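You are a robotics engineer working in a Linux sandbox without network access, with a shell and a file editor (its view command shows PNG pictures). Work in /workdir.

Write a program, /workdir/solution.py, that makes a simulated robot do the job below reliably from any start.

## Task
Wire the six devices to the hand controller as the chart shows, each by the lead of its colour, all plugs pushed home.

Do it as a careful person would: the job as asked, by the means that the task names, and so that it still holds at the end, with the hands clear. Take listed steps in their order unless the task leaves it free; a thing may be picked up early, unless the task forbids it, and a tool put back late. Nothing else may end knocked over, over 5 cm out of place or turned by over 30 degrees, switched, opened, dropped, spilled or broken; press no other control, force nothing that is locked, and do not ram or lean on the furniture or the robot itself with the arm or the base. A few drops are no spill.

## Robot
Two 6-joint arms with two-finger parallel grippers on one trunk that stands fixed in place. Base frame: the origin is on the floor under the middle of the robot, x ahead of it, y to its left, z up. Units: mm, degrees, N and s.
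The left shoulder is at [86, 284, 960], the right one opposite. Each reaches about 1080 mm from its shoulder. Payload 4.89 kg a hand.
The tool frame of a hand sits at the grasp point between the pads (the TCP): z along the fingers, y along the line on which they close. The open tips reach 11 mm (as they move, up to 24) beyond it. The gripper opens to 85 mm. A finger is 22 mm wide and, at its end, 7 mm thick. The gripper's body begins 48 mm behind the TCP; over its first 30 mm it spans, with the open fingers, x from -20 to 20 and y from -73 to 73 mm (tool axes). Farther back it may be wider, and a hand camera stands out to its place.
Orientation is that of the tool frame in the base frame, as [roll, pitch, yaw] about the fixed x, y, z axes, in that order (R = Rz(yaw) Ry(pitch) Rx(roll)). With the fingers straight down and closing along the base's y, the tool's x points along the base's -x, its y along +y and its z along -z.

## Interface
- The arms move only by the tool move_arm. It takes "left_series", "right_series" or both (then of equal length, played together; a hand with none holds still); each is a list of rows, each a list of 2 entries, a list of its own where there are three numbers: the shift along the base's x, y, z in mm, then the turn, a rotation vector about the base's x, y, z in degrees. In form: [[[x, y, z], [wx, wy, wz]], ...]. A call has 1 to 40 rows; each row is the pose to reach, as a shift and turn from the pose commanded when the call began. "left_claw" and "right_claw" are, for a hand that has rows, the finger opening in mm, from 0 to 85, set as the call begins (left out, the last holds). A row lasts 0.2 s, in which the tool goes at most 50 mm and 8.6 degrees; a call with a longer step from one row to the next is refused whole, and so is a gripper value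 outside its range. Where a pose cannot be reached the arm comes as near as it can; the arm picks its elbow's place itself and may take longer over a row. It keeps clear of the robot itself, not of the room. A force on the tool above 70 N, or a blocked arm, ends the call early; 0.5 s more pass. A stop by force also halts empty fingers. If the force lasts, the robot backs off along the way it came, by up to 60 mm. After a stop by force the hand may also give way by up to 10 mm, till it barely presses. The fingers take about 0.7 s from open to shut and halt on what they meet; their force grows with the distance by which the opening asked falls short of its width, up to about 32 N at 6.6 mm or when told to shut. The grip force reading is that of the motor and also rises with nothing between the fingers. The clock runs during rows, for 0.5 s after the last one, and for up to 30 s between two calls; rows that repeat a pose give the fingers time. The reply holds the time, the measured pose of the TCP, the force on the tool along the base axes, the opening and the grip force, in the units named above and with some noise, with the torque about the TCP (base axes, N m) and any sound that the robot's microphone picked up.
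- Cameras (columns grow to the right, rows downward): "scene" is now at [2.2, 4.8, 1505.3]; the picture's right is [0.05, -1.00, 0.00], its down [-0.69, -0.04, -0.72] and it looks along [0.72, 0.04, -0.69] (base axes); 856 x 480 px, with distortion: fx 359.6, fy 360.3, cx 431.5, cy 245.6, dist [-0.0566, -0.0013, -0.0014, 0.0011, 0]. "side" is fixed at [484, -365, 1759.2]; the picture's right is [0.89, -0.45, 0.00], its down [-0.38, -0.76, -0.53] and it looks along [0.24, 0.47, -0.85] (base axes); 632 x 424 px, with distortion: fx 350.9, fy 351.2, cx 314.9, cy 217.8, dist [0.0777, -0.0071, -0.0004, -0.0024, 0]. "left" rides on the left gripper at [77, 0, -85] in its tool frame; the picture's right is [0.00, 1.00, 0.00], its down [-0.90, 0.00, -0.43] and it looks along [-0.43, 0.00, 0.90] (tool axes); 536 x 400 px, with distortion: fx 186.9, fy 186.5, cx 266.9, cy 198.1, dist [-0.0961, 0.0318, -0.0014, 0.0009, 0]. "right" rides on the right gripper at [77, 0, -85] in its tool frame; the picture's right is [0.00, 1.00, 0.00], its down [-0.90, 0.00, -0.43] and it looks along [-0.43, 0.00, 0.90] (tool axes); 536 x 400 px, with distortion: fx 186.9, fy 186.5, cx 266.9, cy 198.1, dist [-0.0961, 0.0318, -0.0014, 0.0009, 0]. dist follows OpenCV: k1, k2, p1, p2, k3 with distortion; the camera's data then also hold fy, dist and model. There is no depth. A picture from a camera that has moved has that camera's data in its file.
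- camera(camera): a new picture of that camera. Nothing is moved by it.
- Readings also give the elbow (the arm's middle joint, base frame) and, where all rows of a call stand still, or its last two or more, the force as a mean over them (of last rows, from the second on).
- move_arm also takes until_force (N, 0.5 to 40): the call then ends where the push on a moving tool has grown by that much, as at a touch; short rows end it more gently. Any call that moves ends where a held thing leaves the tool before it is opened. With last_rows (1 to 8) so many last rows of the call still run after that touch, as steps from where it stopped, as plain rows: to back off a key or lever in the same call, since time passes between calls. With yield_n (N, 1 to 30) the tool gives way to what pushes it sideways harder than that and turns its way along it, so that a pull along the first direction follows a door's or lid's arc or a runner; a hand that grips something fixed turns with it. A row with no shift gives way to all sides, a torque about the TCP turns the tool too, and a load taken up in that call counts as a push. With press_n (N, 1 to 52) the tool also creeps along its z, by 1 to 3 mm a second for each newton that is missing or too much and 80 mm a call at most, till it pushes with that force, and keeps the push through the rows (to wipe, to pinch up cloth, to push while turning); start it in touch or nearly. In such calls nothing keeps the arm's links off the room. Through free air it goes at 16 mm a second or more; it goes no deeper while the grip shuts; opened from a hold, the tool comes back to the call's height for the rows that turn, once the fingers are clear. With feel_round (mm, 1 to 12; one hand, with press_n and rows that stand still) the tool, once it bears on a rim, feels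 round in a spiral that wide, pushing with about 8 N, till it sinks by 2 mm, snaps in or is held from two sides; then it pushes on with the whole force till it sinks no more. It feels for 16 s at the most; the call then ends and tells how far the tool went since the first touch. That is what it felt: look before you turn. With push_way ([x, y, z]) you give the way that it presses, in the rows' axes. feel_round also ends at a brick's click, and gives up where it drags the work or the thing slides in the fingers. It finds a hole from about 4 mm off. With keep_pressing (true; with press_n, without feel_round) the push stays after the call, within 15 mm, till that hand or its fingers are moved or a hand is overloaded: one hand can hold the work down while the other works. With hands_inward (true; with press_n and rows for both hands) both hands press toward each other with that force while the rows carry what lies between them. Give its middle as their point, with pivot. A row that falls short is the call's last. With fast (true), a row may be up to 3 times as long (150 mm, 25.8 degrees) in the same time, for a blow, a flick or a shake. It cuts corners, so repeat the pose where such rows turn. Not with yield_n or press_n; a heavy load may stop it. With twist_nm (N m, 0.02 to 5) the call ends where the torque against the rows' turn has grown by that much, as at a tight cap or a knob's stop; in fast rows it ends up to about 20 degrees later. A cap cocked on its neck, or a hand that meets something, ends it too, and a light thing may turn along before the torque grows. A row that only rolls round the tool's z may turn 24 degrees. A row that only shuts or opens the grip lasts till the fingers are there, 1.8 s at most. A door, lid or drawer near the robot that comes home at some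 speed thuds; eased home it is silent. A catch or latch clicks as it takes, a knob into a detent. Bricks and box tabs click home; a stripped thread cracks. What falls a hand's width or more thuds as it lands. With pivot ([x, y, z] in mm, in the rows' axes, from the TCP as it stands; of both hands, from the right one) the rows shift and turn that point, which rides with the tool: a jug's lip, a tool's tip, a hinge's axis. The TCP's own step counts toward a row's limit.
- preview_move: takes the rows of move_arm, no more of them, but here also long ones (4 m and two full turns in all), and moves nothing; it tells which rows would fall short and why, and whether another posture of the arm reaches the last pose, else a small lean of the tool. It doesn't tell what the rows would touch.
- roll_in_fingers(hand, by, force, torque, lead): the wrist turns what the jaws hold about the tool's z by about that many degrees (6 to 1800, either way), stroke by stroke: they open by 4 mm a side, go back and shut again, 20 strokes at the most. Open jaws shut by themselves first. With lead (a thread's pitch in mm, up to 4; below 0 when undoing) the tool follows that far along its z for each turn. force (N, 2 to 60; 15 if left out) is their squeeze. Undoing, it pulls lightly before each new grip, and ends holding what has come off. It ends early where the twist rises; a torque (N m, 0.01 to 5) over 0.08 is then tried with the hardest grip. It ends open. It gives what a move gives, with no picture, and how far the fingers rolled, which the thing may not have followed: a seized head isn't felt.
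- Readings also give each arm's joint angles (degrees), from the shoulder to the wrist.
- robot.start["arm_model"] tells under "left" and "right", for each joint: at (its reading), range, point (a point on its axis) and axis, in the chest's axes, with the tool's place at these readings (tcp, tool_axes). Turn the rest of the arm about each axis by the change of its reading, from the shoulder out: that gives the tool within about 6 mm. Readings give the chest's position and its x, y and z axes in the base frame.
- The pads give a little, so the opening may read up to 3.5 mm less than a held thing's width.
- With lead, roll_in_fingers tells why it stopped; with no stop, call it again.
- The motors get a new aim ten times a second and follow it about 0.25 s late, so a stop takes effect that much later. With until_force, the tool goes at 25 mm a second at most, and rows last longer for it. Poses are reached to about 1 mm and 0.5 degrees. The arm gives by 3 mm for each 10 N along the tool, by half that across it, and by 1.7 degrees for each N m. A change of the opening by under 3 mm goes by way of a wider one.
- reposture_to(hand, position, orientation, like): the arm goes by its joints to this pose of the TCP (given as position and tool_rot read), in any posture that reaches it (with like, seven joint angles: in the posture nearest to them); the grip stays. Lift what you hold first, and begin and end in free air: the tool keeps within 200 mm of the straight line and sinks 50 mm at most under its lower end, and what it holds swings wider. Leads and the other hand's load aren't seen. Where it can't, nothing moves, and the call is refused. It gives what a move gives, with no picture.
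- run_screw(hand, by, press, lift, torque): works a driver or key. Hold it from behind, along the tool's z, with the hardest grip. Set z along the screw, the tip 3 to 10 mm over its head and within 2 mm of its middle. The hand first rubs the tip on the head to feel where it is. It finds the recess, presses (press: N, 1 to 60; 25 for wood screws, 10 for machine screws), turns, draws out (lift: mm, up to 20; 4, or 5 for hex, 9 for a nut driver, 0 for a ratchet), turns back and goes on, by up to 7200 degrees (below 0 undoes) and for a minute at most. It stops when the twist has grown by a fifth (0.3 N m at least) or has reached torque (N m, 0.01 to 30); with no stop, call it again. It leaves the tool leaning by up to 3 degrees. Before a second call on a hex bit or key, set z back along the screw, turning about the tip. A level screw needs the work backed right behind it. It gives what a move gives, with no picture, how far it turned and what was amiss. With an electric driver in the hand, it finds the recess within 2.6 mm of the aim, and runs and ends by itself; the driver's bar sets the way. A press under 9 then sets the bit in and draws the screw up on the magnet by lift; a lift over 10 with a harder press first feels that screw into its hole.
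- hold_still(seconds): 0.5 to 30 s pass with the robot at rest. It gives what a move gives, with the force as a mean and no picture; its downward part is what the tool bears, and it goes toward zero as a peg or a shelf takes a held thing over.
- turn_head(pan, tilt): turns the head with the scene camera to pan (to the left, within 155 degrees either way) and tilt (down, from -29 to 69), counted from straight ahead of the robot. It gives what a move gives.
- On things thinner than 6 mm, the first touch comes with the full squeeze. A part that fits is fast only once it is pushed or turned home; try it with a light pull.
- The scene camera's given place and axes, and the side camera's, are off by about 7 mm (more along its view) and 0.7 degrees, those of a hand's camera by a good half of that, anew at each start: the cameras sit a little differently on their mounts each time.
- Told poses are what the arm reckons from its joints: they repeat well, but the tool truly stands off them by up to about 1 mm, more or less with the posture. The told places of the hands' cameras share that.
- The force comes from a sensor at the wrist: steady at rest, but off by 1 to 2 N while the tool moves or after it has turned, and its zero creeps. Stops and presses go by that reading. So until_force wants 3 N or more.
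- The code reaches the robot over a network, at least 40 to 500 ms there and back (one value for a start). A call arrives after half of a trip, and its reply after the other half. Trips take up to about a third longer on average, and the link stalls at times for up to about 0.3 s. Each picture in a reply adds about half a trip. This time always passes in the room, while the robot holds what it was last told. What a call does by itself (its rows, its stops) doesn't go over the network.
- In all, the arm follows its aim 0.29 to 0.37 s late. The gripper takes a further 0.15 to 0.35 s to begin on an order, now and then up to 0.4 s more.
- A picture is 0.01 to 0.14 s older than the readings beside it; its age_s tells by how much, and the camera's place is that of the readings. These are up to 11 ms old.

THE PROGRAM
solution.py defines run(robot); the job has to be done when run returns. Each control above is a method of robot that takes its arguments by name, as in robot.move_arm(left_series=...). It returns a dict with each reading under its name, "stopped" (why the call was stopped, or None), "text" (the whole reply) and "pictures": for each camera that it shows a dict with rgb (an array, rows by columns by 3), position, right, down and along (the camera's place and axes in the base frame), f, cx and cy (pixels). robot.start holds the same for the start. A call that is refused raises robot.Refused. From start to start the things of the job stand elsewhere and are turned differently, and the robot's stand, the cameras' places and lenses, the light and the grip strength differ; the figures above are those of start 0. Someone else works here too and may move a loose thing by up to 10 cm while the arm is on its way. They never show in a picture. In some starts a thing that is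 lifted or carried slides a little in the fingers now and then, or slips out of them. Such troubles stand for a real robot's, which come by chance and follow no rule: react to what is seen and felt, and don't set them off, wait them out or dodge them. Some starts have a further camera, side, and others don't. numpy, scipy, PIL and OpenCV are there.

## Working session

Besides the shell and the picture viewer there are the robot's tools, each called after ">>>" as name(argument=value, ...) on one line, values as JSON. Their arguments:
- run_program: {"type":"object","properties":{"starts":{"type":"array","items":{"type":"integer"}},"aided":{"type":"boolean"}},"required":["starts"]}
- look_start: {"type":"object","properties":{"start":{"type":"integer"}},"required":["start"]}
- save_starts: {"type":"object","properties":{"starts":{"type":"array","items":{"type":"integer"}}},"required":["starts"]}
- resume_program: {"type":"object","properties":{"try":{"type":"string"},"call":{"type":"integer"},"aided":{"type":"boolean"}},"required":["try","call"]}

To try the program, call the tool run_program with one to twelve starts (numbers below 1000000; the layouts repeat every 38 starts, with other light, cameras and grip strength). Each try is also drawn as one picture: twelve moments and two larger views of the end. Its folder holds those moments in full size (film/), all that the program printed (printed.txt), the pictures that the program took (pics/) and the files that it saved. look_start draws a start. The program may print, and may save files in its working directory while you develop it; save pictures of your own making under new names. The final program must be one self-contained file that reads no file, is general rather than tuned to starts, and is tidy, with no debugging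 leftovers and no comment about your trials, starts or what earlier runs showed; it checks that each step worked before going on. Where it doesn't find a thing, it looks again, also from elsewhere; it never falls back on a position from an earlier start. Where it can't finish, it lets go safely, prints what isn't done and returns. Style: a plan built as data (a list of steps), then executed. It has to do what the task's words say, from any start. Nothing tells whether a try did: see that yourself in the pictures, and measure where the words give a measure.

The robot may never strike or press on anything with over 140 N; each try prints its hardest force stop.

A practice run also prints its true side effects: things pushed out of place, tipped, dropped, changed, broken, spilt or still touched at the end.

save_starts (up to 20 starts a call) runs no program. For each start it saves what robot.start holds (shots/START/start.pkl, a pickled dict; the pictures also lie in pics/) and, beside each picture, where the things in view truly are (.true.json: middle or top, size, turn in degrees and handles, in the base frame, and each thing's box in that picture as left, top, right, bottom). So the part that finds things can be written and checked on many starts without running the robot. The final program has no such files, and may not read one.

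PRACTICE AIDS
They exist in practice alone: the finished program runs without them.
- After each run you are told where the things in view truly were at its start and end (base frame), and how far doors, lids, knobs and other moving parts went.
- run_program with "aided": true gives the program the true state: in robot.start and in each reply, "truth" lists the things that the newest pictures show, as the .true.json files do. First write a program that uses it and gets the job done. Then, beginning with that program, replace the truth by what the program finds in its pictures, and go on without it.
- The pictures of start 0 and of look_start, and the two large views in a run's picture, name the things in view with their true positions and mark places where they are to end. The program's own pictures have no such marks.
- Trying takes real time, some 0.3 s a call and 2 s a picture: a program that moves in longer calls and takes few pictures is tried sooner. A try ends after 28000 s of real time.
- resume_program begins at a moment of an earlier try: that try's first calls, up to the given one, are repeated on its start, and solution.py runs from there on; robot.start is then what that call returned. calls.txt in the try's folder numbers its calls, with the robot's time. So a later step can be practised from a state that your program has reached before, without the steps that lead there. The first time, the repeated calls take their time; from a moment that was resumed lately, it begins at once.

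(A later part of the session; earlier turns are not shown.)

View /workdir/tmp/m0.png

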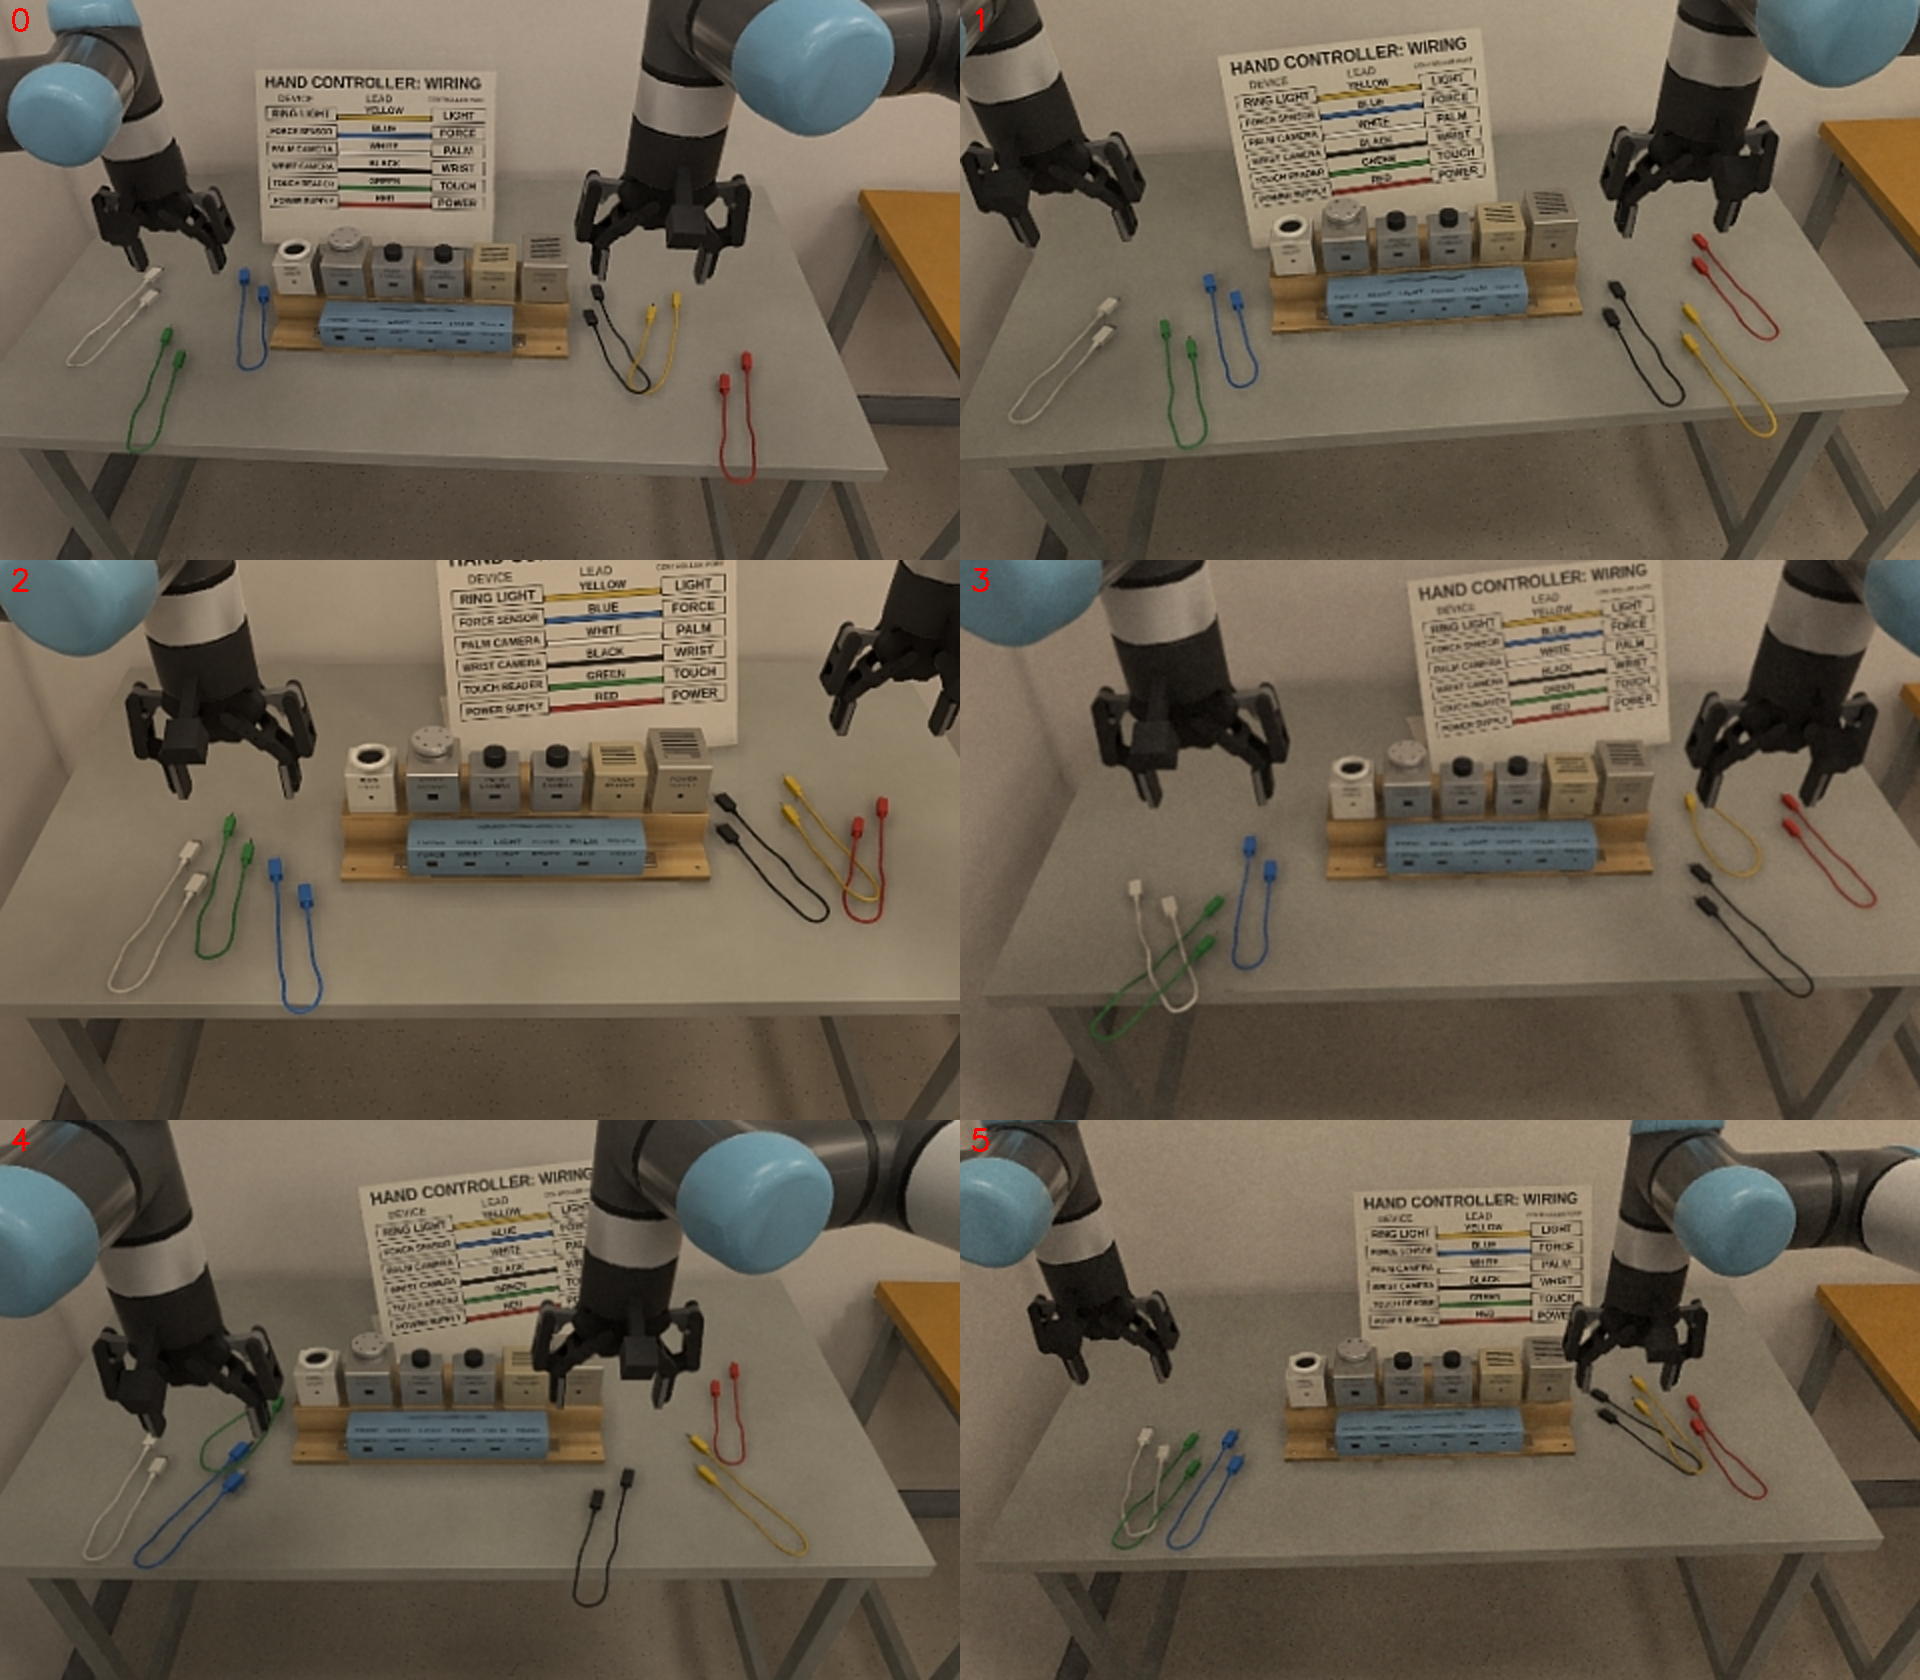

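View /workdir/tmp/m6.png

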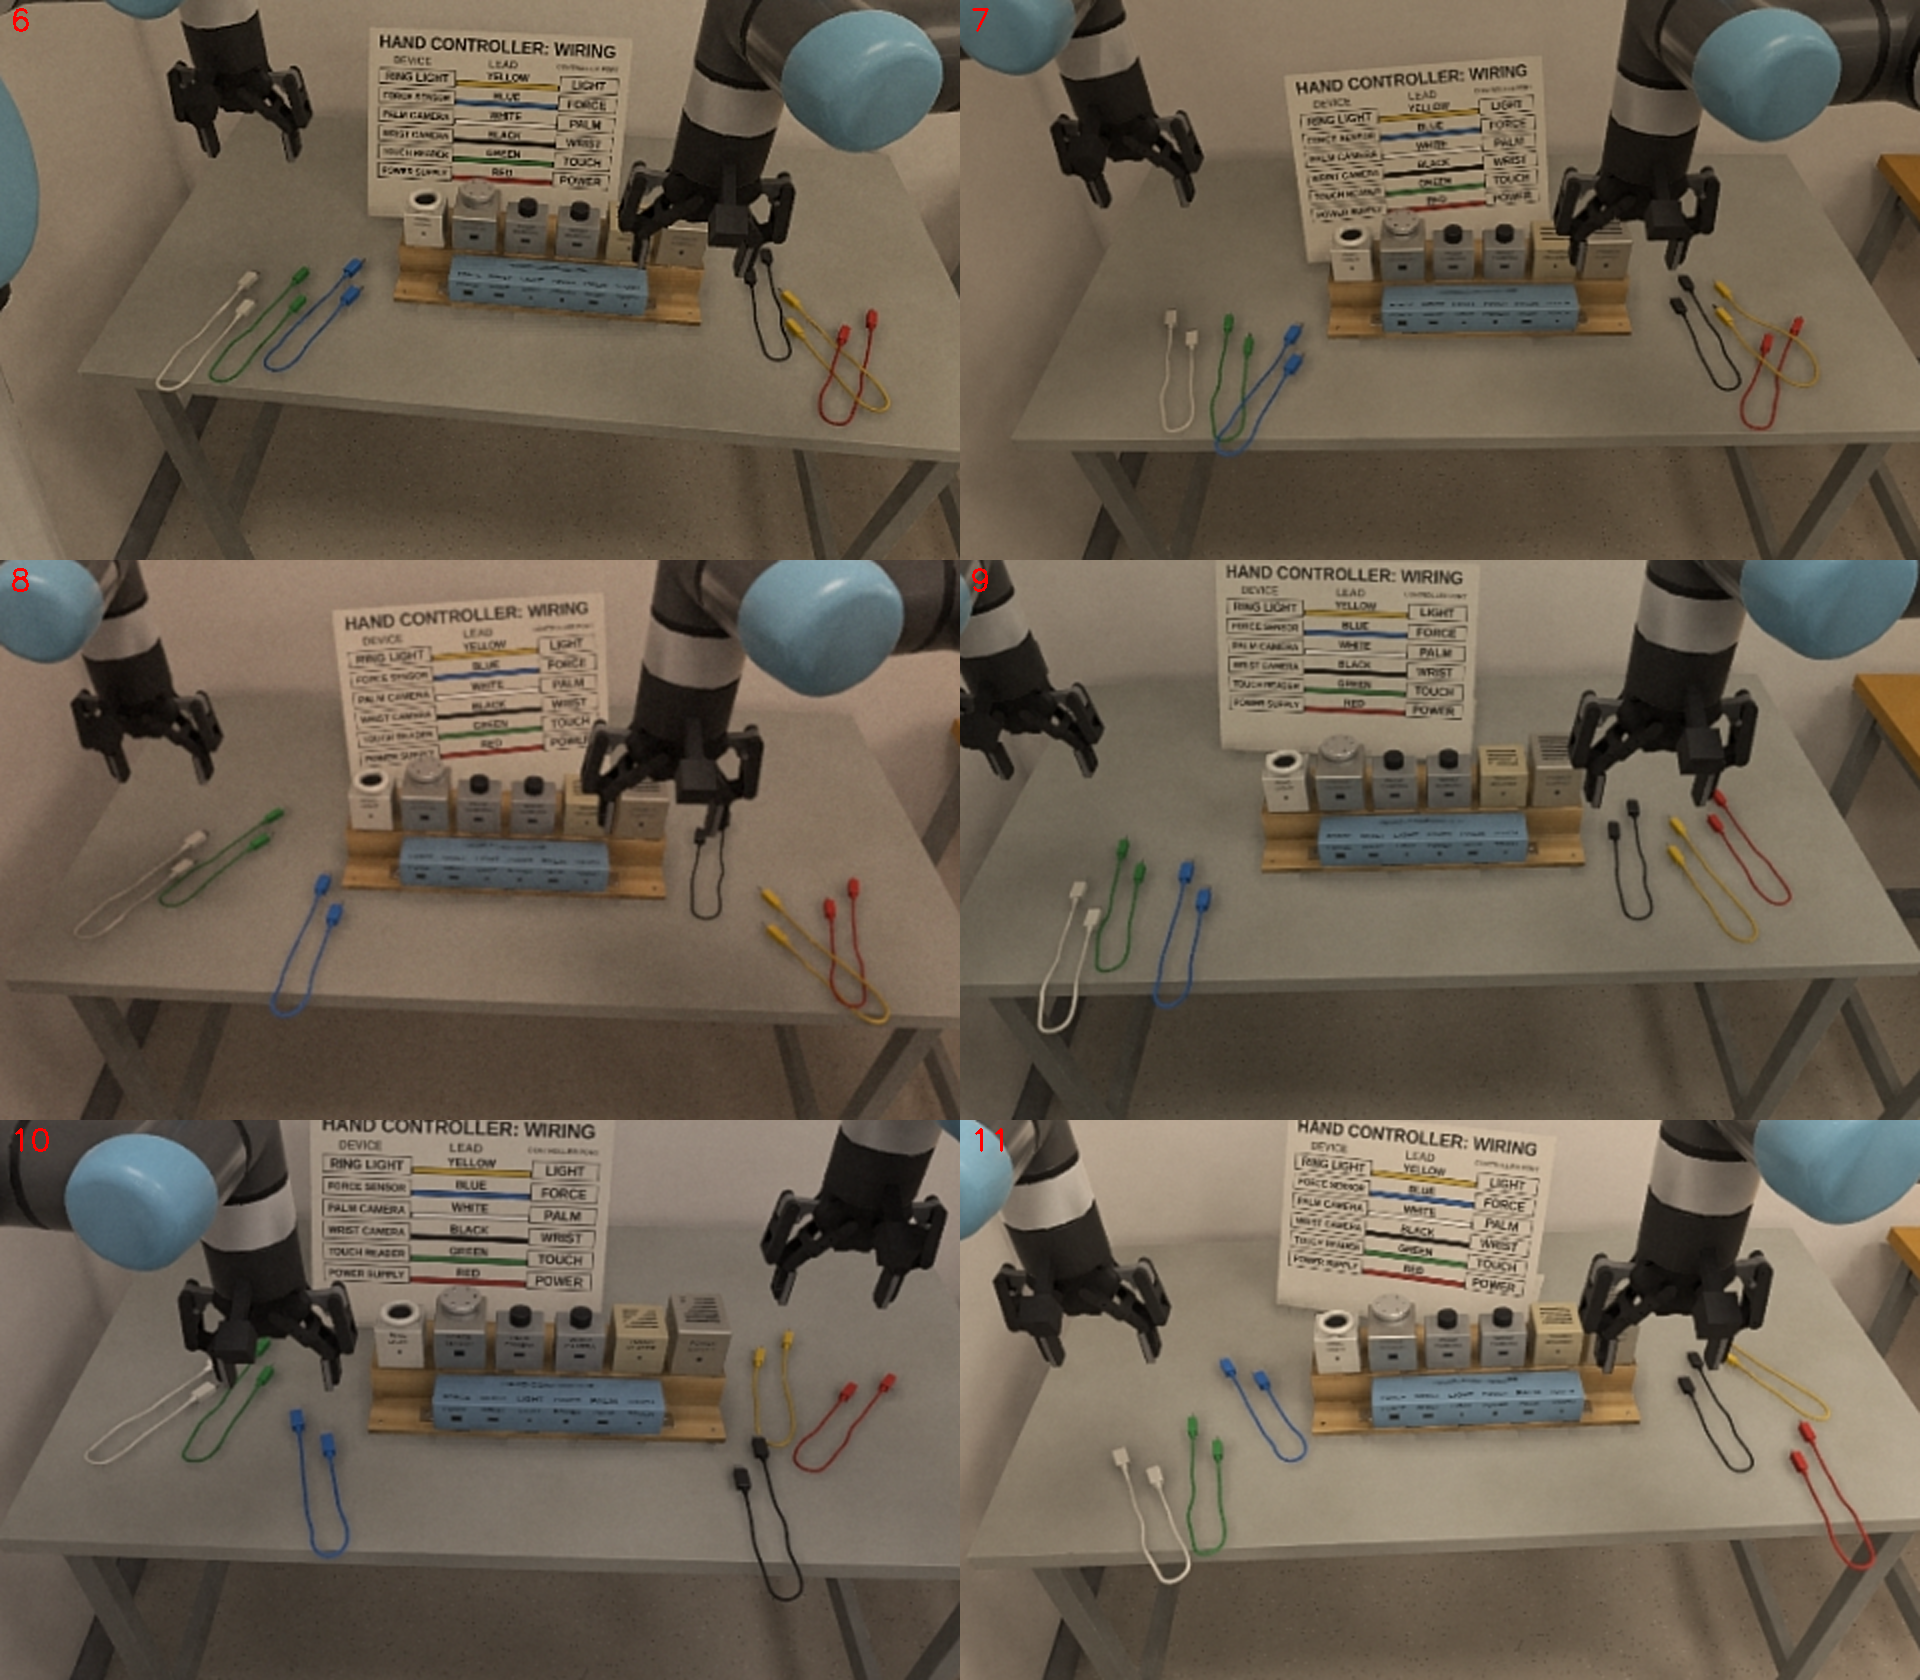

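```bash
cd /workdir; cat > tmp/geo.py <<'E'
import numpy as np, cv2, json, pickle
def proj(cam,P):
    P=np.asarray(P,float).reshape(-1,3)-np.array(cam['position'])
    x=P@np.array(cam['right']);y=P@np.array(cam['down']);z=P@np.array(cam['along'])
    x=x/z;y=y/z;k1,k2,p1,p2,k3=cam['dist'];r=x*x+y*y
    d=1+k1*r+k2*r*r+k3*r**3
    return np.stack([cam['f']*(x*d+2*p1*x*y+p2*(r+2*x*x))+cam['cx'],cam['fy']*(y*d+p1*(r+2*y*y)+2*p2*x*y)+cam['cy']],1)
def rays(cam,uv):
    K=np.array([[cam['f'],0,cam['cx']],[0,cam['fy'],cam['cy']],[0,0,1]])
    n=cv2.undistortPointsIter(np.asarray(uv,float).reshape(-1,1,2),K,np.array(cam['dist'],float),None,None,(3,50,1e-9)).reshape(-1,2)
    return n[:,:1]*np.array(cam['right'])+n[:,1:]*np.array(cam['down'])+np.array(cam['along'])
def onz(cam,uv,z):
    d=rays(cam,uv);p=np.array(cam['position'])
    return p+d*((z-p[2])/d[:,2:3])
def ortho(cam,x0,x1,y0,y1,z,s):
    xs=np.arange(x1,x0,-s);ys=np.arange(y1,y0,-s)
    X,Y=np.meshgrid(xs,ys,indexing='ij')
    uv=proj(cam,np.stack([X,Y,X*0+z],-1)).reshape(*X.shape,2).astype(np.float32)
    return cv2.remap(cam['rgb'],uv[...,0],uv[...,1],cv2.INTER_CUBIC)
def load(p):
    c=json.load(open(p+'.json'));c['rgb']=cv2.imread(p+'.png')[...,::-1].copy();return c
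E
python3 -c "
import sys; sys.path.insert(0,'tmp')
from geo import *
ims=[]
for s in range(12,38):
    c=load(f'shots/{s}/pics/000_scene')
    o=ortho(c,500,1500,-550,850,740,3.6)[...,::-1].copy()
    cv2.putText(o,str(s),(10,30),0,1,(0,0,255),2); ims.append(o)
ims+= [ims[0]*0]*4
cv2.imwrite('tmp/a.png',np.vstack([np.hstack(ims[i:i+5]) for i in range(0,30,5)]))
for s in range(38):
    T={}
    for c in ['scene','left','right','side']:
        for t in json.load(open(f'shots/{s}/pics/000_{c}.true.json'))['things']:
            if 'plug' in t['name']: T[(t['name'],tuple(t['centre']))]=t
    print(s,' '.join(f\"{k[0][:2]}({k[1][0]:.0f},{k[1][1]:.0f},{k[1][2]:.0f}|{t.get('yaw',0)+90:.0f})\" for k,t in sorted(T.items())))
"
```

```text
0 bl(883,-120,745|14) bl(948,-135,745|10) bl(919,423,747|14) bl(964,469,747|14) gr(760,511,746|6) gr(811,550,746|6) wh(901,615,745|-15) wh(963,634,745|-15) ye(898,-218,746|-15) ye(935,-263,746|-8)
1 bl(776,-320,745|10) bl(836,-344,745|10) bl(866,239,747|15) bl(910,286,747|15) gr(769,293,746|14) gr(815,339,746|14) wh(806,429,745|-24) wh(870,438,745|-24) ye(714,-419,746|13) ye(775,-439,746|13)
2 bl(874,-318,745|23) bl(938,-328,745|23) bl(763,219,747|12) bl(810,264,747|12) gr(842,305,746|1) gr(897,340,746|1) wh(782,360,745|-12) wh(843,382,745|-12) ye(914,-410,746|13) ye(977,-428,746|15)
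3 bl(721,-389,745|24) bl(785,-398,745|24) bl(809,211,747|2) bl(862,247,747|2) gr(671,277,747|-28) gr(744,277,746|-28) wh(741,339,746|23) wh(776,394,745|17) ye(948,-423,746|-6) ye(999,-463,746|-6)
4 bl(713,-160,745|-17) bl(756,-209,745|-17) bl(749,355,747|-26) bl(813,362,747|-26) gr(927,326,746|-4) gr(984,356,746|-4) wh(780,478,745|-7) wh(839,505,745|-7) ye(764,-324,746|30) ye(828,-326,746|30)
5 bl(929,-300,745|38) bl(986,-297,745|38) bl(832,304,747|-14) bl(893,324,747|-14) gr(828,370,746|-17) gr(894,388,746|-18) wh(863,426,746|6) wh(906,467,745|-3) ye(954,-361,746|22) ye(1018,-372,746|22)
6 bl(907,-318,745|0) bl(962,-353,745|0) bl(791,295,747|-22) bl(854,306,747|-22) gr(766,370,746|-20) gr(829,383,746|-20) wh(745,447,745|-16) wh(807,464,745|-16) ye(800,-367,746|28) ye(862,-372,746|31)
7 bl(849,-365,745|10) bl(904,-391,745|9) bl(732,223,747|-20) bl(795,232,747|-17) gr(774,297,746|4) gr(823,338,746|5) wh(786,386,745|12) wh(833,431,745|12) ye(826,-429,746|18) ye(888,-444,746|18)
8 bl(929,-300,745|-13) bl(975,-345,745|-13) bl(735,230,747|-6) bl(793,257,747|-6) gr(885,370,746|-37) gr(949,364,746|-37) wh(818,472,745|-31) wh(883,473,745|-31) ye(727,-371,746|32) ye(796,-379,746|28)
9 bl(861,-285,745|-5) bl(912,-324,745|-5) bl(735,302,747|0) bl(790,336,747|0) gr(793,404,746|4) gr(846,441,746|4) wh(703,446,745|2) wh(756,482,745|3) ye(807,-363,746|16) ye(869,-381,746|16)
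10 bl(722,-289,745|1) bl(777,-322,745|1) bl(763,227,747|15) bl(807,274,747|15) gr(897,334,746|-16) gr(959,352,746|-16) wh(858,412,745|-35) wh(922,408,745|-35) ye(964,-357,746|-18) ye(1005,-407,746|-18)
11 bl(864,-417,745|5) bl(921,-446,745|5) bl(908,212,747|27) bl(942,268,747|27) gr(767,258,746|9) gr(816,300,746|9) wh(719,334,745|24) wh(755,387,745|24) ye(928,-497,746|32) ye(992,-496,746|32)
12 bl(895,-390,745|-14) bl(940,-436,745|-14) bl(772,208,747|-30) bl(836,203,747|-34) gr(804,264,747|4) gr(860,297,746|2) wh(764,325,746|27) wh(802,386,745|21) ye(751,-458,746|21) ye(814,-470,746|21)
13 bl(923,-399,745|1) bl(979,-432,745|1) bl(791,111,747|23) bl(828,164,747|23) gr(910,288,746|0) gr(964,323,746|0) wh(798,373,745|-13) wh(859,393,745|-13) ye(789,-461,746|6) ye(848,-489,746|6)
14 bl(848,-449,745|19) bl(921,-458,745|24) bl(885,141,747|-16) bl(947,159,747|-16) gr(748,240,746|-26) gr(812,246,746|-26) wh(942,290,745|-29) wh(1006,294,745|-29) ye(781,-508,746|19) ye(848,-525,746|14)
15 bl(898,-301,745|11) bl(959,-323,745|9) bl(934,292,747|14) bl(979,338,747|14) gr(836,354,746|16) gr(880,402,746|16) wh(892,484,745|-36) wh(957,480,745|-36) ye(937,-375,746|0) ye(992,-413,746|-5)
16 bl(763,-291,745|-21) bl(802,-343,745|-21) bl(758,162,747|25) bl(793,215,747|25) gr(947,307,746|-2) gr(1003,339,746|-2) wh(794,427,745|-14) wh(856,447,745|-14) ye(936,-315,746|1) ye(992,-348,746|1)
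17 bl(740,-272,745|-23) bl(777,-325,745|-23) bl(861,249,747|18) bl(903,299,747|18) gr(724,311,746|-12) gr(785,333,746|-12) wh(692,399,745|-31) wh(756,400,745|-31) ye(851,-329,746|-27) ye(885,-384,746|-27)
18 bl(824,-393,745|11) bl(884,-416,745|11) bl(824,167,747|17) bl(867,216,747|17) gr(723,280,746|-6) gr(781,308,746|-6) wh(945,261,745|17) wh(988,310,745|17) ye(878,-481,746|-2) ye(932,-517,746|-2)
19 bl(932,-344,745|4) bl(989,-374,745|4) bl(873,257,747|35) bl(898,317,747|35) gr(708,295,746|-21) gr(772,307,746|-21) wh(945,381,745|3) wh(998,418,745|3) ye(846,-429,746|18) ye(908,-444,746|18)
20 bl(916,-350,745|8) bl(975,-376,745|8) bl(905,271,747|-19) bl(968,285,747|-19) gr(777,321,746|-29) gr(831,327,747|-31) wh(910,396,745|15) wh(955,443,745|14) ye(798,-419,746|26) ye(863,-426,746|26)
21 bl(824,-350,745|-12) bl(870,-394,745|-12) bl(806,148,747|36) bl(831,208,747|36) gr(969,289,746|-6) gr(1027,317,746|-6) wh(771,340,745|20) wh(810,391,745|20) ye(956,-381,746|-33) ye(984,-440,746|-33)
22 bl(740,-190,745|-9) bl(789,-233,745|-9) bl(789,313,747|34) bl(815,372,747|34) gr(841,453,746|-12) gr(902,475,746|-12) wh(783,508,745|37) wh(806,568,745|37) ye(900,-312,746|-11) ye(947,-356,746|-11)
23 bl(934,-414,745|28) bl(999,-418,745|28) bl(882,184,747|2) bl(936,220,747|2) gr(936,278,746|8) gr(986,320,746|8) wh(875,350,745|24) wh(912,403,745|24) ye(909,-465,746|15) ye(971,-484,746|15)
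24 bl(798,-244,745|7) bl(856,-272,745|7) bl(902,266,747|9) bl(951,309,747|9) gr(753,370,746|-34) gr(818,367,746|-34) wh(781,451,745|-22) wh(845,461,745|-22) ye(953,-316,746|1) ye(1008,-349,746|1)
25 bl(885,-358,745|12) bl(954,-374,745|19) bl(887,227,747|9) bl(936,269,747|9) gr(852,316,746|23) gr(889,369,746|23) wh(754,416,745|8) wh(804,457,745|8) ye(900,-418,746|-3) ye(951,-454,746|0)
26 bl(820,-364,745|16) bl(882,-382,745|16) bl(816,195,747|-14) bl(874,205,747|-16) gr(925,257,746|9) gr(975,300,746|10) wh(837,349,745|-28) wh(901,353,745|-28) ye(918,-467,746|3) ye(974,-498,746|3)
27 bl(709,-398,745|13) bl(771,-418,745|13) bl(820,145,747|2) bl(874,180,747|2) gr(771,226,746|-17) gr(833,242,746|-17) wh(911,304,745|-33) wh(976,303,745|-33) ye(931,-435,746|-32) ye(959,-493,746|-32)
28 bl(845,-364,745|2) bl(902,-396,745|2) bl(827,186,747|-19) bl(886,215,747|-21) gr(901,268,746|36) gr(924,327,746|33) wh(724,336,745|38) wh(747,396,745|38) ye(713,-342,746|9) ye(772,-366,746|9)
29 bl(826,-248,745|-17) bl(869,-297,745|-17) bl(907,329,747|5) bl(959,368,747|5) gr(757,355,746|8) gr(806,397,746|8) wh(848,455,745|-6) wh(906,483,745|-6) ye(950,-363,746|6) ye(1009,-391,746|6)
30 bl(917,-279,745|-14) bl(962,-325,745|-14) bl(866,308,747|3) bl(919,345,747|3) gr(859,390,746|-7) gr(918,417,746|-7) wh(901,455,745|-12) wh(962,476,745|-12) ye(857,-363,746|-17) ye(900,-411,746|-17)
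31 bl(848,-320,745|5) bl(904,-352,745|2) bl(773,190,747|33) bl(800,248,747|33) gr(933,227,746|36) gr(958,287,746|36) wh(837,399,745|25) wh(872,453,745|25) ye(690,-279,746|-1) ye(744,-312,746|1)
32 bl(805,-272,745|-9) bl(854,-314,745|-9) bl(738,301,747|-23) bl(801,311,747|-23) gr(893,395,746|-7) gr(952,423,746|-7) wh(843,484,745|-27) wh(907,489,745|-27) ye(930,-363,746|2) ye(986,-395,746|2)
33 bl(832,-360,745|10) bl(893,-384,745|10) bl(689,216,747|4) bl(741,254,747|4) gr(786,354,746|1) gr(840,389,746|1) wh(701,403,745|-25) wh(765,411,745|-25) ye(853,-428,746|14) ye(905,-447,746|12)
34 bl(719,-195,745|-13) bl(765,-240,745|-13) bl(757,336,747|-18) bl(820,351,747|-18) gr(851,422,746|-30) gr(918,423,746|-25) wh(857,505,746|15) wh(902,552,745|9) ye(767,-298,746|-1) ye(822,-333,746|-1)
35 bl(704,-256,745|2) bl(759,-288,745|2) bl(742,282,747|11) bl(789,326,747|11) gr(805,367,746|12) gr(851,412,746|12) wh(744,422,745|23) wh(781,475,745|23) ye(921,-342,746|-20) ye(961,-392,746|-20)
36 bl(751,-275,745|22) bl(814,-286,745|22) bl(970,314,747|-13) bl(1031,335,747|-13) gr(920,377,746|-5) gr(978,407,746|-5) wh(858,426,745|5) wh(910,465,745|5) ye(924,-387,746|-3) ye(977,-425,746|-3)
37 bl(709,-289,745|-15) bl(754,-336,745|-15) bl(752,227,747|-33) bl(816,226,747|-33) gr(870,310,746|0) gr(925,344,746|0) wh(836,402,745|-33) wh(900,401,745|-33) ye(836,-350,746|3) ye(892,-381,746|3)
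```

View /workdir/tmp/a.png

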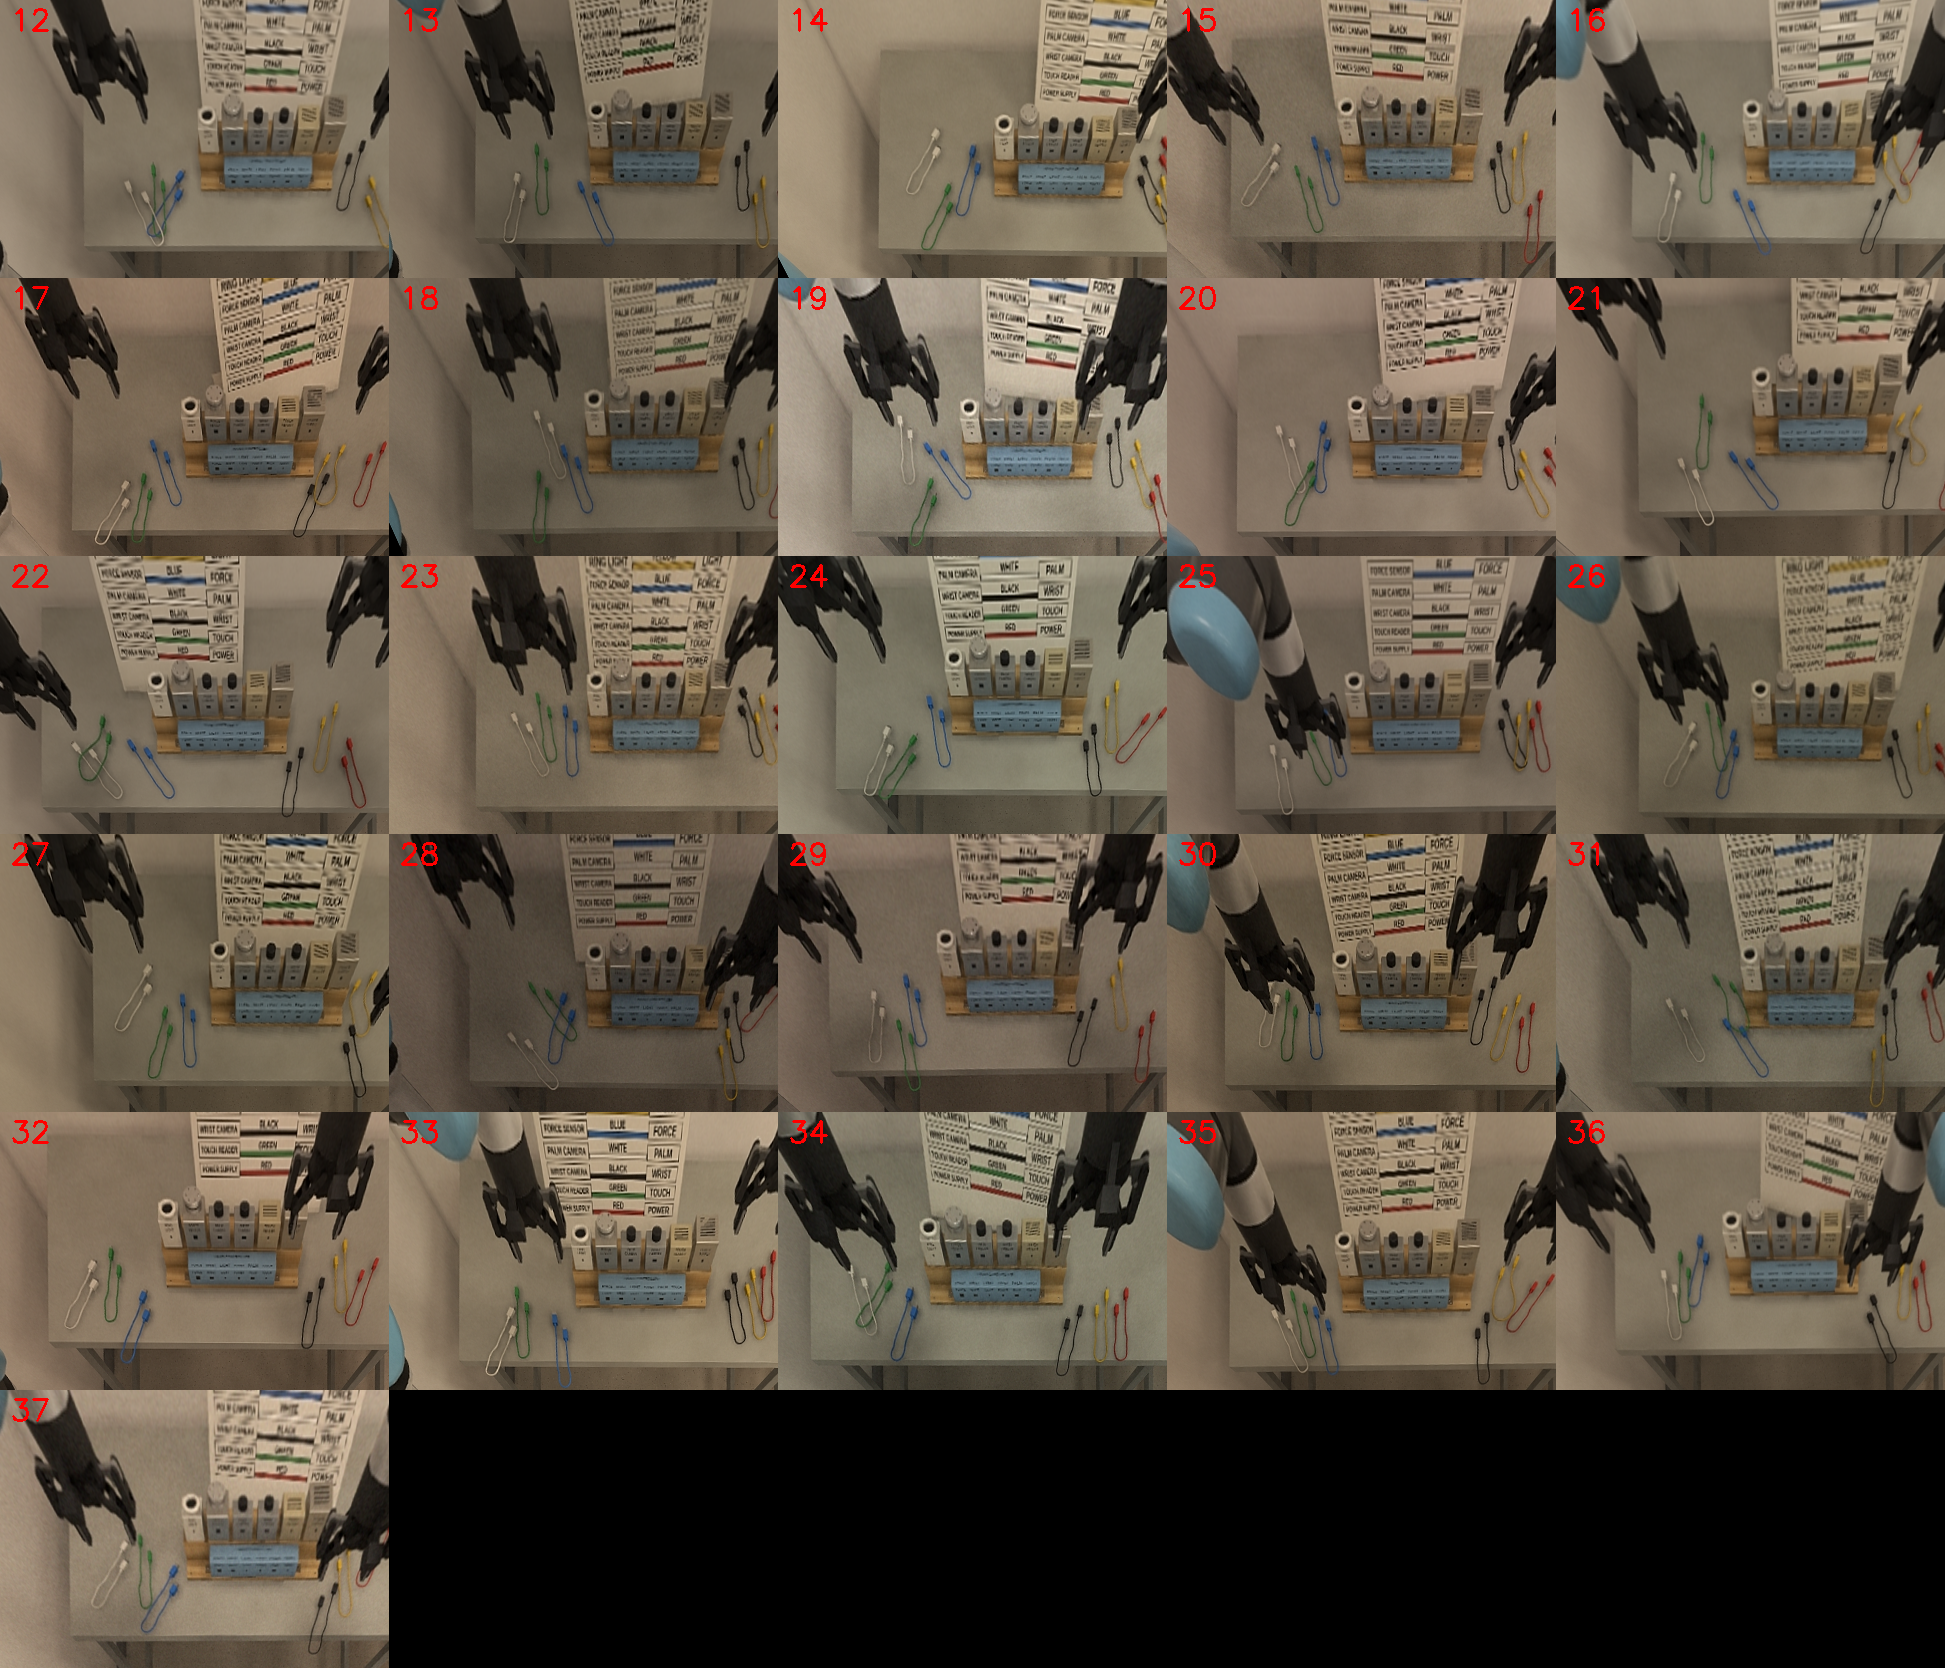

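```bash
cd /workdir; python3 -c "
import sys; sys.path.insert(0,'tmp')
from geo import *
c=load('shots/0/pics/000_scene')
for p in [(500,657),(1097,675),(603,652),(980,662)]:
    print(onz(c,[[200+p[0]/4,80+p[1]/4]],745))
"
cat > solution.py <<'E'
import numpy as np, time, pickle
from scipy.spatial.transform import Rotation as Rot
def ori(yaw=0,pitch=0):
    # pitch>0: fingers lean forward
    return Rot.from_euler('z',yaw,degrees=True)*Rot.from_euler('y',-pitch,degrees=True)*Rot.from_matrix(np.diag([-1.,1,-1]))
class B:
    def __init__(s,robot):
        s.r=robot; s.last=robot.start
    def pose(s,h):
        return np.array(s.last[h+'_position']),Rot.from_euler('xyz',s.last[h+'_tool_rot'],degrees=True)
    def go(s,h,p,R,claw=None,**kw):
        p0,R0=s.pose(h); d=np.array(p)-p0; w=(R*R0.inv()).as_rotvec(degrees=True)
        n=int(max(np.linalg.norm(d)/40,np.linalg.norm(w)/8))+1
        rows=[[list(d*k/n),list(w*k/n)] for k in range(1,n+1)]
        a={h+'_series':rows}
        if claw is not None: a[h+'_claw']=claw
        t=time.time()
        s.last=s.r.move_arm(**a,**kw)
        print(h,p,n,s.last[h+'_position'],s.last['stopped'],list(s.last.get('pictures',{})),time.time()-t,s.last['clock'])
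    def pic(s,c):
        t=time.time(); r=s.r.camera(camera=c); print('pic',time.time()-t, list(r.keys())); return r
def run(robot):
    b=B(robot)
    print([m for m in dir(robot) if not m.startswith('_')])
    b.go('right',[700,-250,1000],ori())
    print(b.last['text'])
    b.go('left',[919,423,850],ori(14)); b.pic('left')
    b.go('left',[925,440,790],ori(14)); b.pic('left')
    b.go('left',[925,440,800],ori(104)); b.pic('left')
    b.go('left',[925,440,800],ori(0));
    b.go('left',[925,625,790],ori(-15)); b.pic('left')
    b.go('left',[790,530,790],ori(0)); b.pic('left')
    b.go('left',[700,500,1000],ori(0))
    b.go('right',[910,-130,790],ori(10)); b.pic('right')
    b.go('right',[910,-240,790],ori(-10)); b.pic('right')
    b.go('right',[760,-310,790],ori(0)); b.pic('right')
    b.go('right',[780,-100,900],ori(0))
    for y in (20,130,240):
        b.go('right',[800,y,790],ori(0,30)); b.pic('right')
    for y in (280,200,120,40,-30):
        b.go('right',[850,y,870],ori(0,30)); b.pic('right')
    b.pic('scene')
E
```

```text
[[786.61716126 376.80839819 745.        ]]
[[791.51277469 -82.96183762 745.        ]]
[[796.54733243 297.87682725 745.        ]]
[[801.06898794   6.14746411 745.        ]]
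```

>>> run_program(starts=[0])

```text
start 0: the program ran to its end; ended at 46 s after 37 calls; force stops 8, the hardest at 94 N; side effects: hc power is still touched; picture: runs/003_start0/film.png
truly, at the start (base frame, mm): yellow lead middle [804.0, -214.0, 743.0]; yellow plug middle [898.0, -218.0, 746.0], turned -105.0 degrees; yellow plug middle [935.0, -263.0, 746.0], turned -98.0 degrees; blue lead middle [829.0, 420.0, 743.0]; blue plug middle [919.0, 423.0, 747.0], turned -76.0 degrees; blue plug middle [964.0, 469.0, 747.0], turned -76.0 degrees; white lead middle [823.0, 657.0, 742.0]; white plug middle [901.0, 615.0, 745.0], turned -105.0 degrees; white plug middle [963.0, 634.0, 745.0], turned -105.0 degrees; black lead middle [807.0, -159.0, 743.0]; black plug middle [883.0, -120.0, 745.0], turned -76.0 degrees; black plug middle [948.0, -135.0, 745.0], turned -80.0 degrees; green lead middle [670.0, 521.0, 742.0]; green plug middle [760.0, 511.0, 746.0], turned -84.0 degrees; green plug middle [811.0, 550.0, 746.0], turned -84.0 degrees; red lead middle [656.0, -311.0, 742.0]
truly, at the end (base frame, mm): yellow lead middle [804.0, -214.0, 743.0]; yellow plug middle [898.0, -218.0, 746.0], turned -105.0 degrees; yellow plug middle [935.0, -263.0, 746.0], turned -98.0 degrees; blue lead middle [829.0, 420.0, 743.0]; blue plug middle [919.0, 423.0, 747.0], turned -76.0 degrees; blue plug middle [964.0, 469.0, 747.0], turned -76.0 degrees; white lead middle [823.0, 657.0, 742.0]; white plug middle [901.0, 615.0, 745.0], turned -105.0 degrees; white plug middle [963.0, 634.0, 745.0], turned -105.0 degrees; black lead middle [807.0, -159.0, 743.0]; black plug middle [883.0, -120.0, 745.0], turned -76.0 degrees; black plug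 middle [948.0, -135.0, 745.0], turned -80.0 degrees; green lead middle [670.0, 521.0, 742.0]; green plug middle [760.0, 511.0, 746.0], turned -84.0 degrees; green plug middle [811.0, 550.0, 746.0], turned -84.0 degrees; red lead middle [656.0, -311.0, 742.0]

pic 0.7602353096008301 ['stopped', 'text', 'taken', 'pictures']
right [910, -240, 790] 3 [909.3, -237.5, 791.3] None [] 1.4362423419952393 26.1
pic 1.1313464641571045 ['stopped', 'text', 'taken', 'pictures']
right [760, -310, 790] 5 [760.3, -310.5, 790.0] None [] 1.6797840595245361 29.1
pic 0.719907283782959 ['stopped', 'text', 'taken', 'pictures']
right [780, -100, 900] 6 [779.0, -101.2, 899.9] None [] 1.8064684867858887 32.5
right [800, 20, 790] 5 [802.4, 21.3, 801.7] None [] 1.479492425918579 34.3
pic 0.8842568397521973 ['stopped', 'text', 'taken', 'pictures']
right [800, 130, 790] 3 [802.6, 41.0, 796.6] stopped in row 3 (right hand): the force on the tool passed its limit at 93 N (the readings are from after the stop); the commanded pose is now the measured one [] 0.7905726432800293 35.9
pic 0.6619644165039062 ['stopped', 'text', 'taken', 'pictures']
right [800, 240, 790] 5 [805.0, 42.9, 802.2] stopped in row 3 (right hand): the force on the tool passed its limit at 75 N (the readings are from after the stop); the commanded pose is now the measured one [] 0.8206954002380371 37.5
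pic 0.7577087879180908 ['stopped', 'text', 'taken', 'pictures']
right [850, 280, 870] 7 [806.0, 43.9, 803.9] stopped in row 3 (right hand): the force on the tool passed its limit at 78 N (the readings are from after the stop); the commanded pose is now the measured one [] 1.3185126781463623 39.0
pic 0.7222428321838379 ['stopped', 'text', 'taken', 'pictures']
right [850, 200, 870] 5 [807.1, 43.6, 803.8] stopped in row 3 (right hand): the force on the tool passed its limit at 89 N (the readings are from after the stop); the commanded pose is now the measured one [] 0.852900505065918 40.6
pic 0.7170100212097168 ['stopped', 'text', 'taken', 'pictures']
right [850, 120, 870] 3 [815.3, 45.1, 808.9] stopped in row 3 (right hand): the force on the tool passed its limit at 94 N (the readings are from after the stop); the commanded pose is now the measured one [] 0.9440703392028809 42.2
pic 0.6421270370483398 ['stopped', 'text', 'taken', 'pictures']
right [850, 40, 870] 2 [832.8, 45.1, 836.2] stopped in row 2 (right hand): the held thing left the tool; the commanded pose is now the measured one [] 1.1197059154510498 43.8
pic 1.1221561431884766 ['stopped', 'text', 'taken', 'pictures']
right [850, -30, 870] 3 [839.2, -24.3, 861.6] None [] 1.1712439060211182 45.6
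pic 0.7740015983581543 ['stopped', 'text', 'taken', 'pictures']
pic 1.1000721454620361 ['stopped', 'text', 'taken', 'pictures']
```

```bash
cd /workdir; ls runs/003_start0 runs/003_start0/pics runs/003_start0/film; head -c 2500 runs/003_start0/printed.txt; head -20 runs/003_start0/calls.txt; python3 -c "
import cv2,glob,numpy as np
f=sorted(glob.glob('runs/003_start0/pics/*.png'))
f=[x for x in f if 'scene' not in x and 'side' not in x and '/000' not in x]
ims=[cv2.imread(x) for x in f]
print(f)
ims+=[ims[0]*0]*4
cv2.imwrite('tmp/a.png',np.vstack([np.hstack(ims[i:i+3]) for i in range(0,12,3)]))
"
```

```text
runs/003_start0:
calls.txt
film
film.png
pics
printed.txt
solution.py

runs/003_start0/film:
00_0s.png
01_6s.png
02_14s.png
03_14s.png
04_21s.png
05_26s.png
06_32s.png
07_38s.png
08_44s.png
09_44s.png
10_46s.png
11_46s.png

runs/003_start0/pics:
000_left.json
000_left.png
000_right.json
000_right.png
000_scene.json
000_scene.png
000_side.json
000_side.png
003_left.json
003_left.png
006_left.json
006_left.png
008_left.json
008_left.png
012_left.json
012_left.png
014_left.json
014_left.png
018_right.json
018_right.png
021_right.json
021_right.png
023_right.json
023_right.png
027_right.json
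027_right.png
029_right.json
029_right.png
031_right.json
031_right.png
034_right.json
034_right.png
036_right.json
036_right.png
038_right.json
038_right.png
041_right.json
041_right.png
043_right.json
043_right.png
044_scene.json
044_scene.png
['Refused', 'start']
right [700, -250, 1000] 6 [700.0, -249.9, 1000.0] None [] 1.4069900512695312 2.0
clock: 2.0
left_position: [656.7, 395.8, 1007.7]
left_tool_rot: [-180.0, 0.0, 179.9]
left_contact_force: [-0.3, -0.2, 0.6]
left_ft_torque: [0.03, -0.03, 0.0]
left_gripper_width: 85.1
left_finger_force: 0.0
left_joint angles: [-10.6, 14.9, 0.0, 93.1, 108.0, 90.0, -10.7]
left_elbow: [168.9, 433.0, 1371.0]
right_position: [700.0, -249.9, 1000.0]
right_tool_rot: [179.8, 0.1, -180.0]
right_contact_force: [0.0, 1.0, 0.5]
right_ft_torque: [-0.12, 0.03, 0.01]
right_gripper_width: 85.1
right_finger_force: 0.1
right_joint angles: [3.1, 23.8, 0.0, 82.1, 105.9, 89.8, 3.2]
right_elbow: [231.0, -404.0, 1349.1]
right joints allow a turn about the tool's z of: [170.0, -170.0]
chest position: [-0.2, 0.1, 960.2]
chest axes: [[1.0, 0.0, 0.0001], [0.0, 1.0, -0.0001], [-0.0001, 0.0001, 1.0]]
head pan, tilt: [3.1, 43.6]
left [919, 423, 850] 8 [900.0, 420.6, 862.9] stopped in row 8 (left hand): the force on the tool passed its limit at 70 N (the readings are from after the stop); the commanded pose is now the measured one [] 1.5899486541748047 4.5
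pic 0.787189245223999 ['stopped', 'text', 'taken', 'pictures']
left [925, 440, 790] 2 [906.4, 422.7, 858.6] stopped in row 2 (left hand): the force on the tool passed its limit at 70 N (the readings are from after the stop); the commanded pose is now the measured one [] 0.9879269599914551 6.1
pic 0.985990047454834 ['stopped', 'text', 'taken', 'pictures']
left [925, 440, 800] 12 [924.8, 437.9, 799.3] None [] 1.7339434623718262 9.8
pic 1.101625680923462 ['stopped', 'text', 'taken', 'pictures']
left [925, 440, 800] 14 [926.8, 439.5, 800.0] None [] 1.8617472648620605 13.8
left [925, 625, 790] 5 [923.0, 626.6, 789.6] None [] 1.3615589141845703 15.8
pic 0.6426596641540527 ['stopped', 'text', 'taken', 'pictures']
left [790, 530, 790] 5 [790.5, 529.0, 790.5] None [] 1.060230016708374 18.0
pic 0.7218284606933594 ['stopped', 'text', 'taken', 'pictures']
left [700, 500, 1000] 6 [699.5, 500.1, 1000.0] None [] 1.0460691452026367 20.6
right [910, -130, 790] 9 [903.0, -147.9, 806.3] stopped in row 9 (right hand): the force on the tool passed its limit at 70 N (the readings are from after the stop); the commanded pose is now the measured one [] 2.252671718597412 23.5
pic 0.7602353096008301 ['stopped', 'text', 'taken', 'pictures']
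right [910, -240, 790] 3 [909.3, -237.5, 791.3] None [] 1.4362423419952393 26.1
pic 1.1313464641571045 ['stopped', 'text', 1 2.0 s move_arm
2 4.5 s move_arm
3 4.8 s camera
4 6.1 s move_arm
5 6.4 s camera
6 9.8 s move_arm
7 10.0 s camera
8 13.8 s move_arm
9 15.8 s move_arm
10 16.0 s camera
11 18.0 s move_arm
12 18.2 s camera
13 20.6 s move_arm
14 23.5 s move_arm
15 23.7 s camera
16 26.1 s move_arm
17 26.4 s camera
18 29.1 s move_arm
19 29.4 s camera
20 32.5 s move_arm
['runs/003_start0/pics/003_left.png', 'runs/003_start0/pics/006_left.png', 'runs/003_start0/pics/008_left.png', 'runs/003_start0/pics/012_left.png', 'runs/003_start0/pics/014_left.png', 'runs/003_start0/pics/018_right.png', 'runs/003_start0/pics/021_right.png', 'runs/003_start0/pics/023_right.png', 'runs/003_start0/pics/027_right.png', 'runs/003_start0/pics/029_right.png', 'runs/003_start0/pics/031_right.png', 'runs/003_start0/pics/034_right.png', 'runs/003_start0/pics/036_right.png', 'runs/003_start0/pics/038_right.png', 'runs/003_start0/pics/041_right.png', 'runs/003_start0/pics/043_right.png']
```

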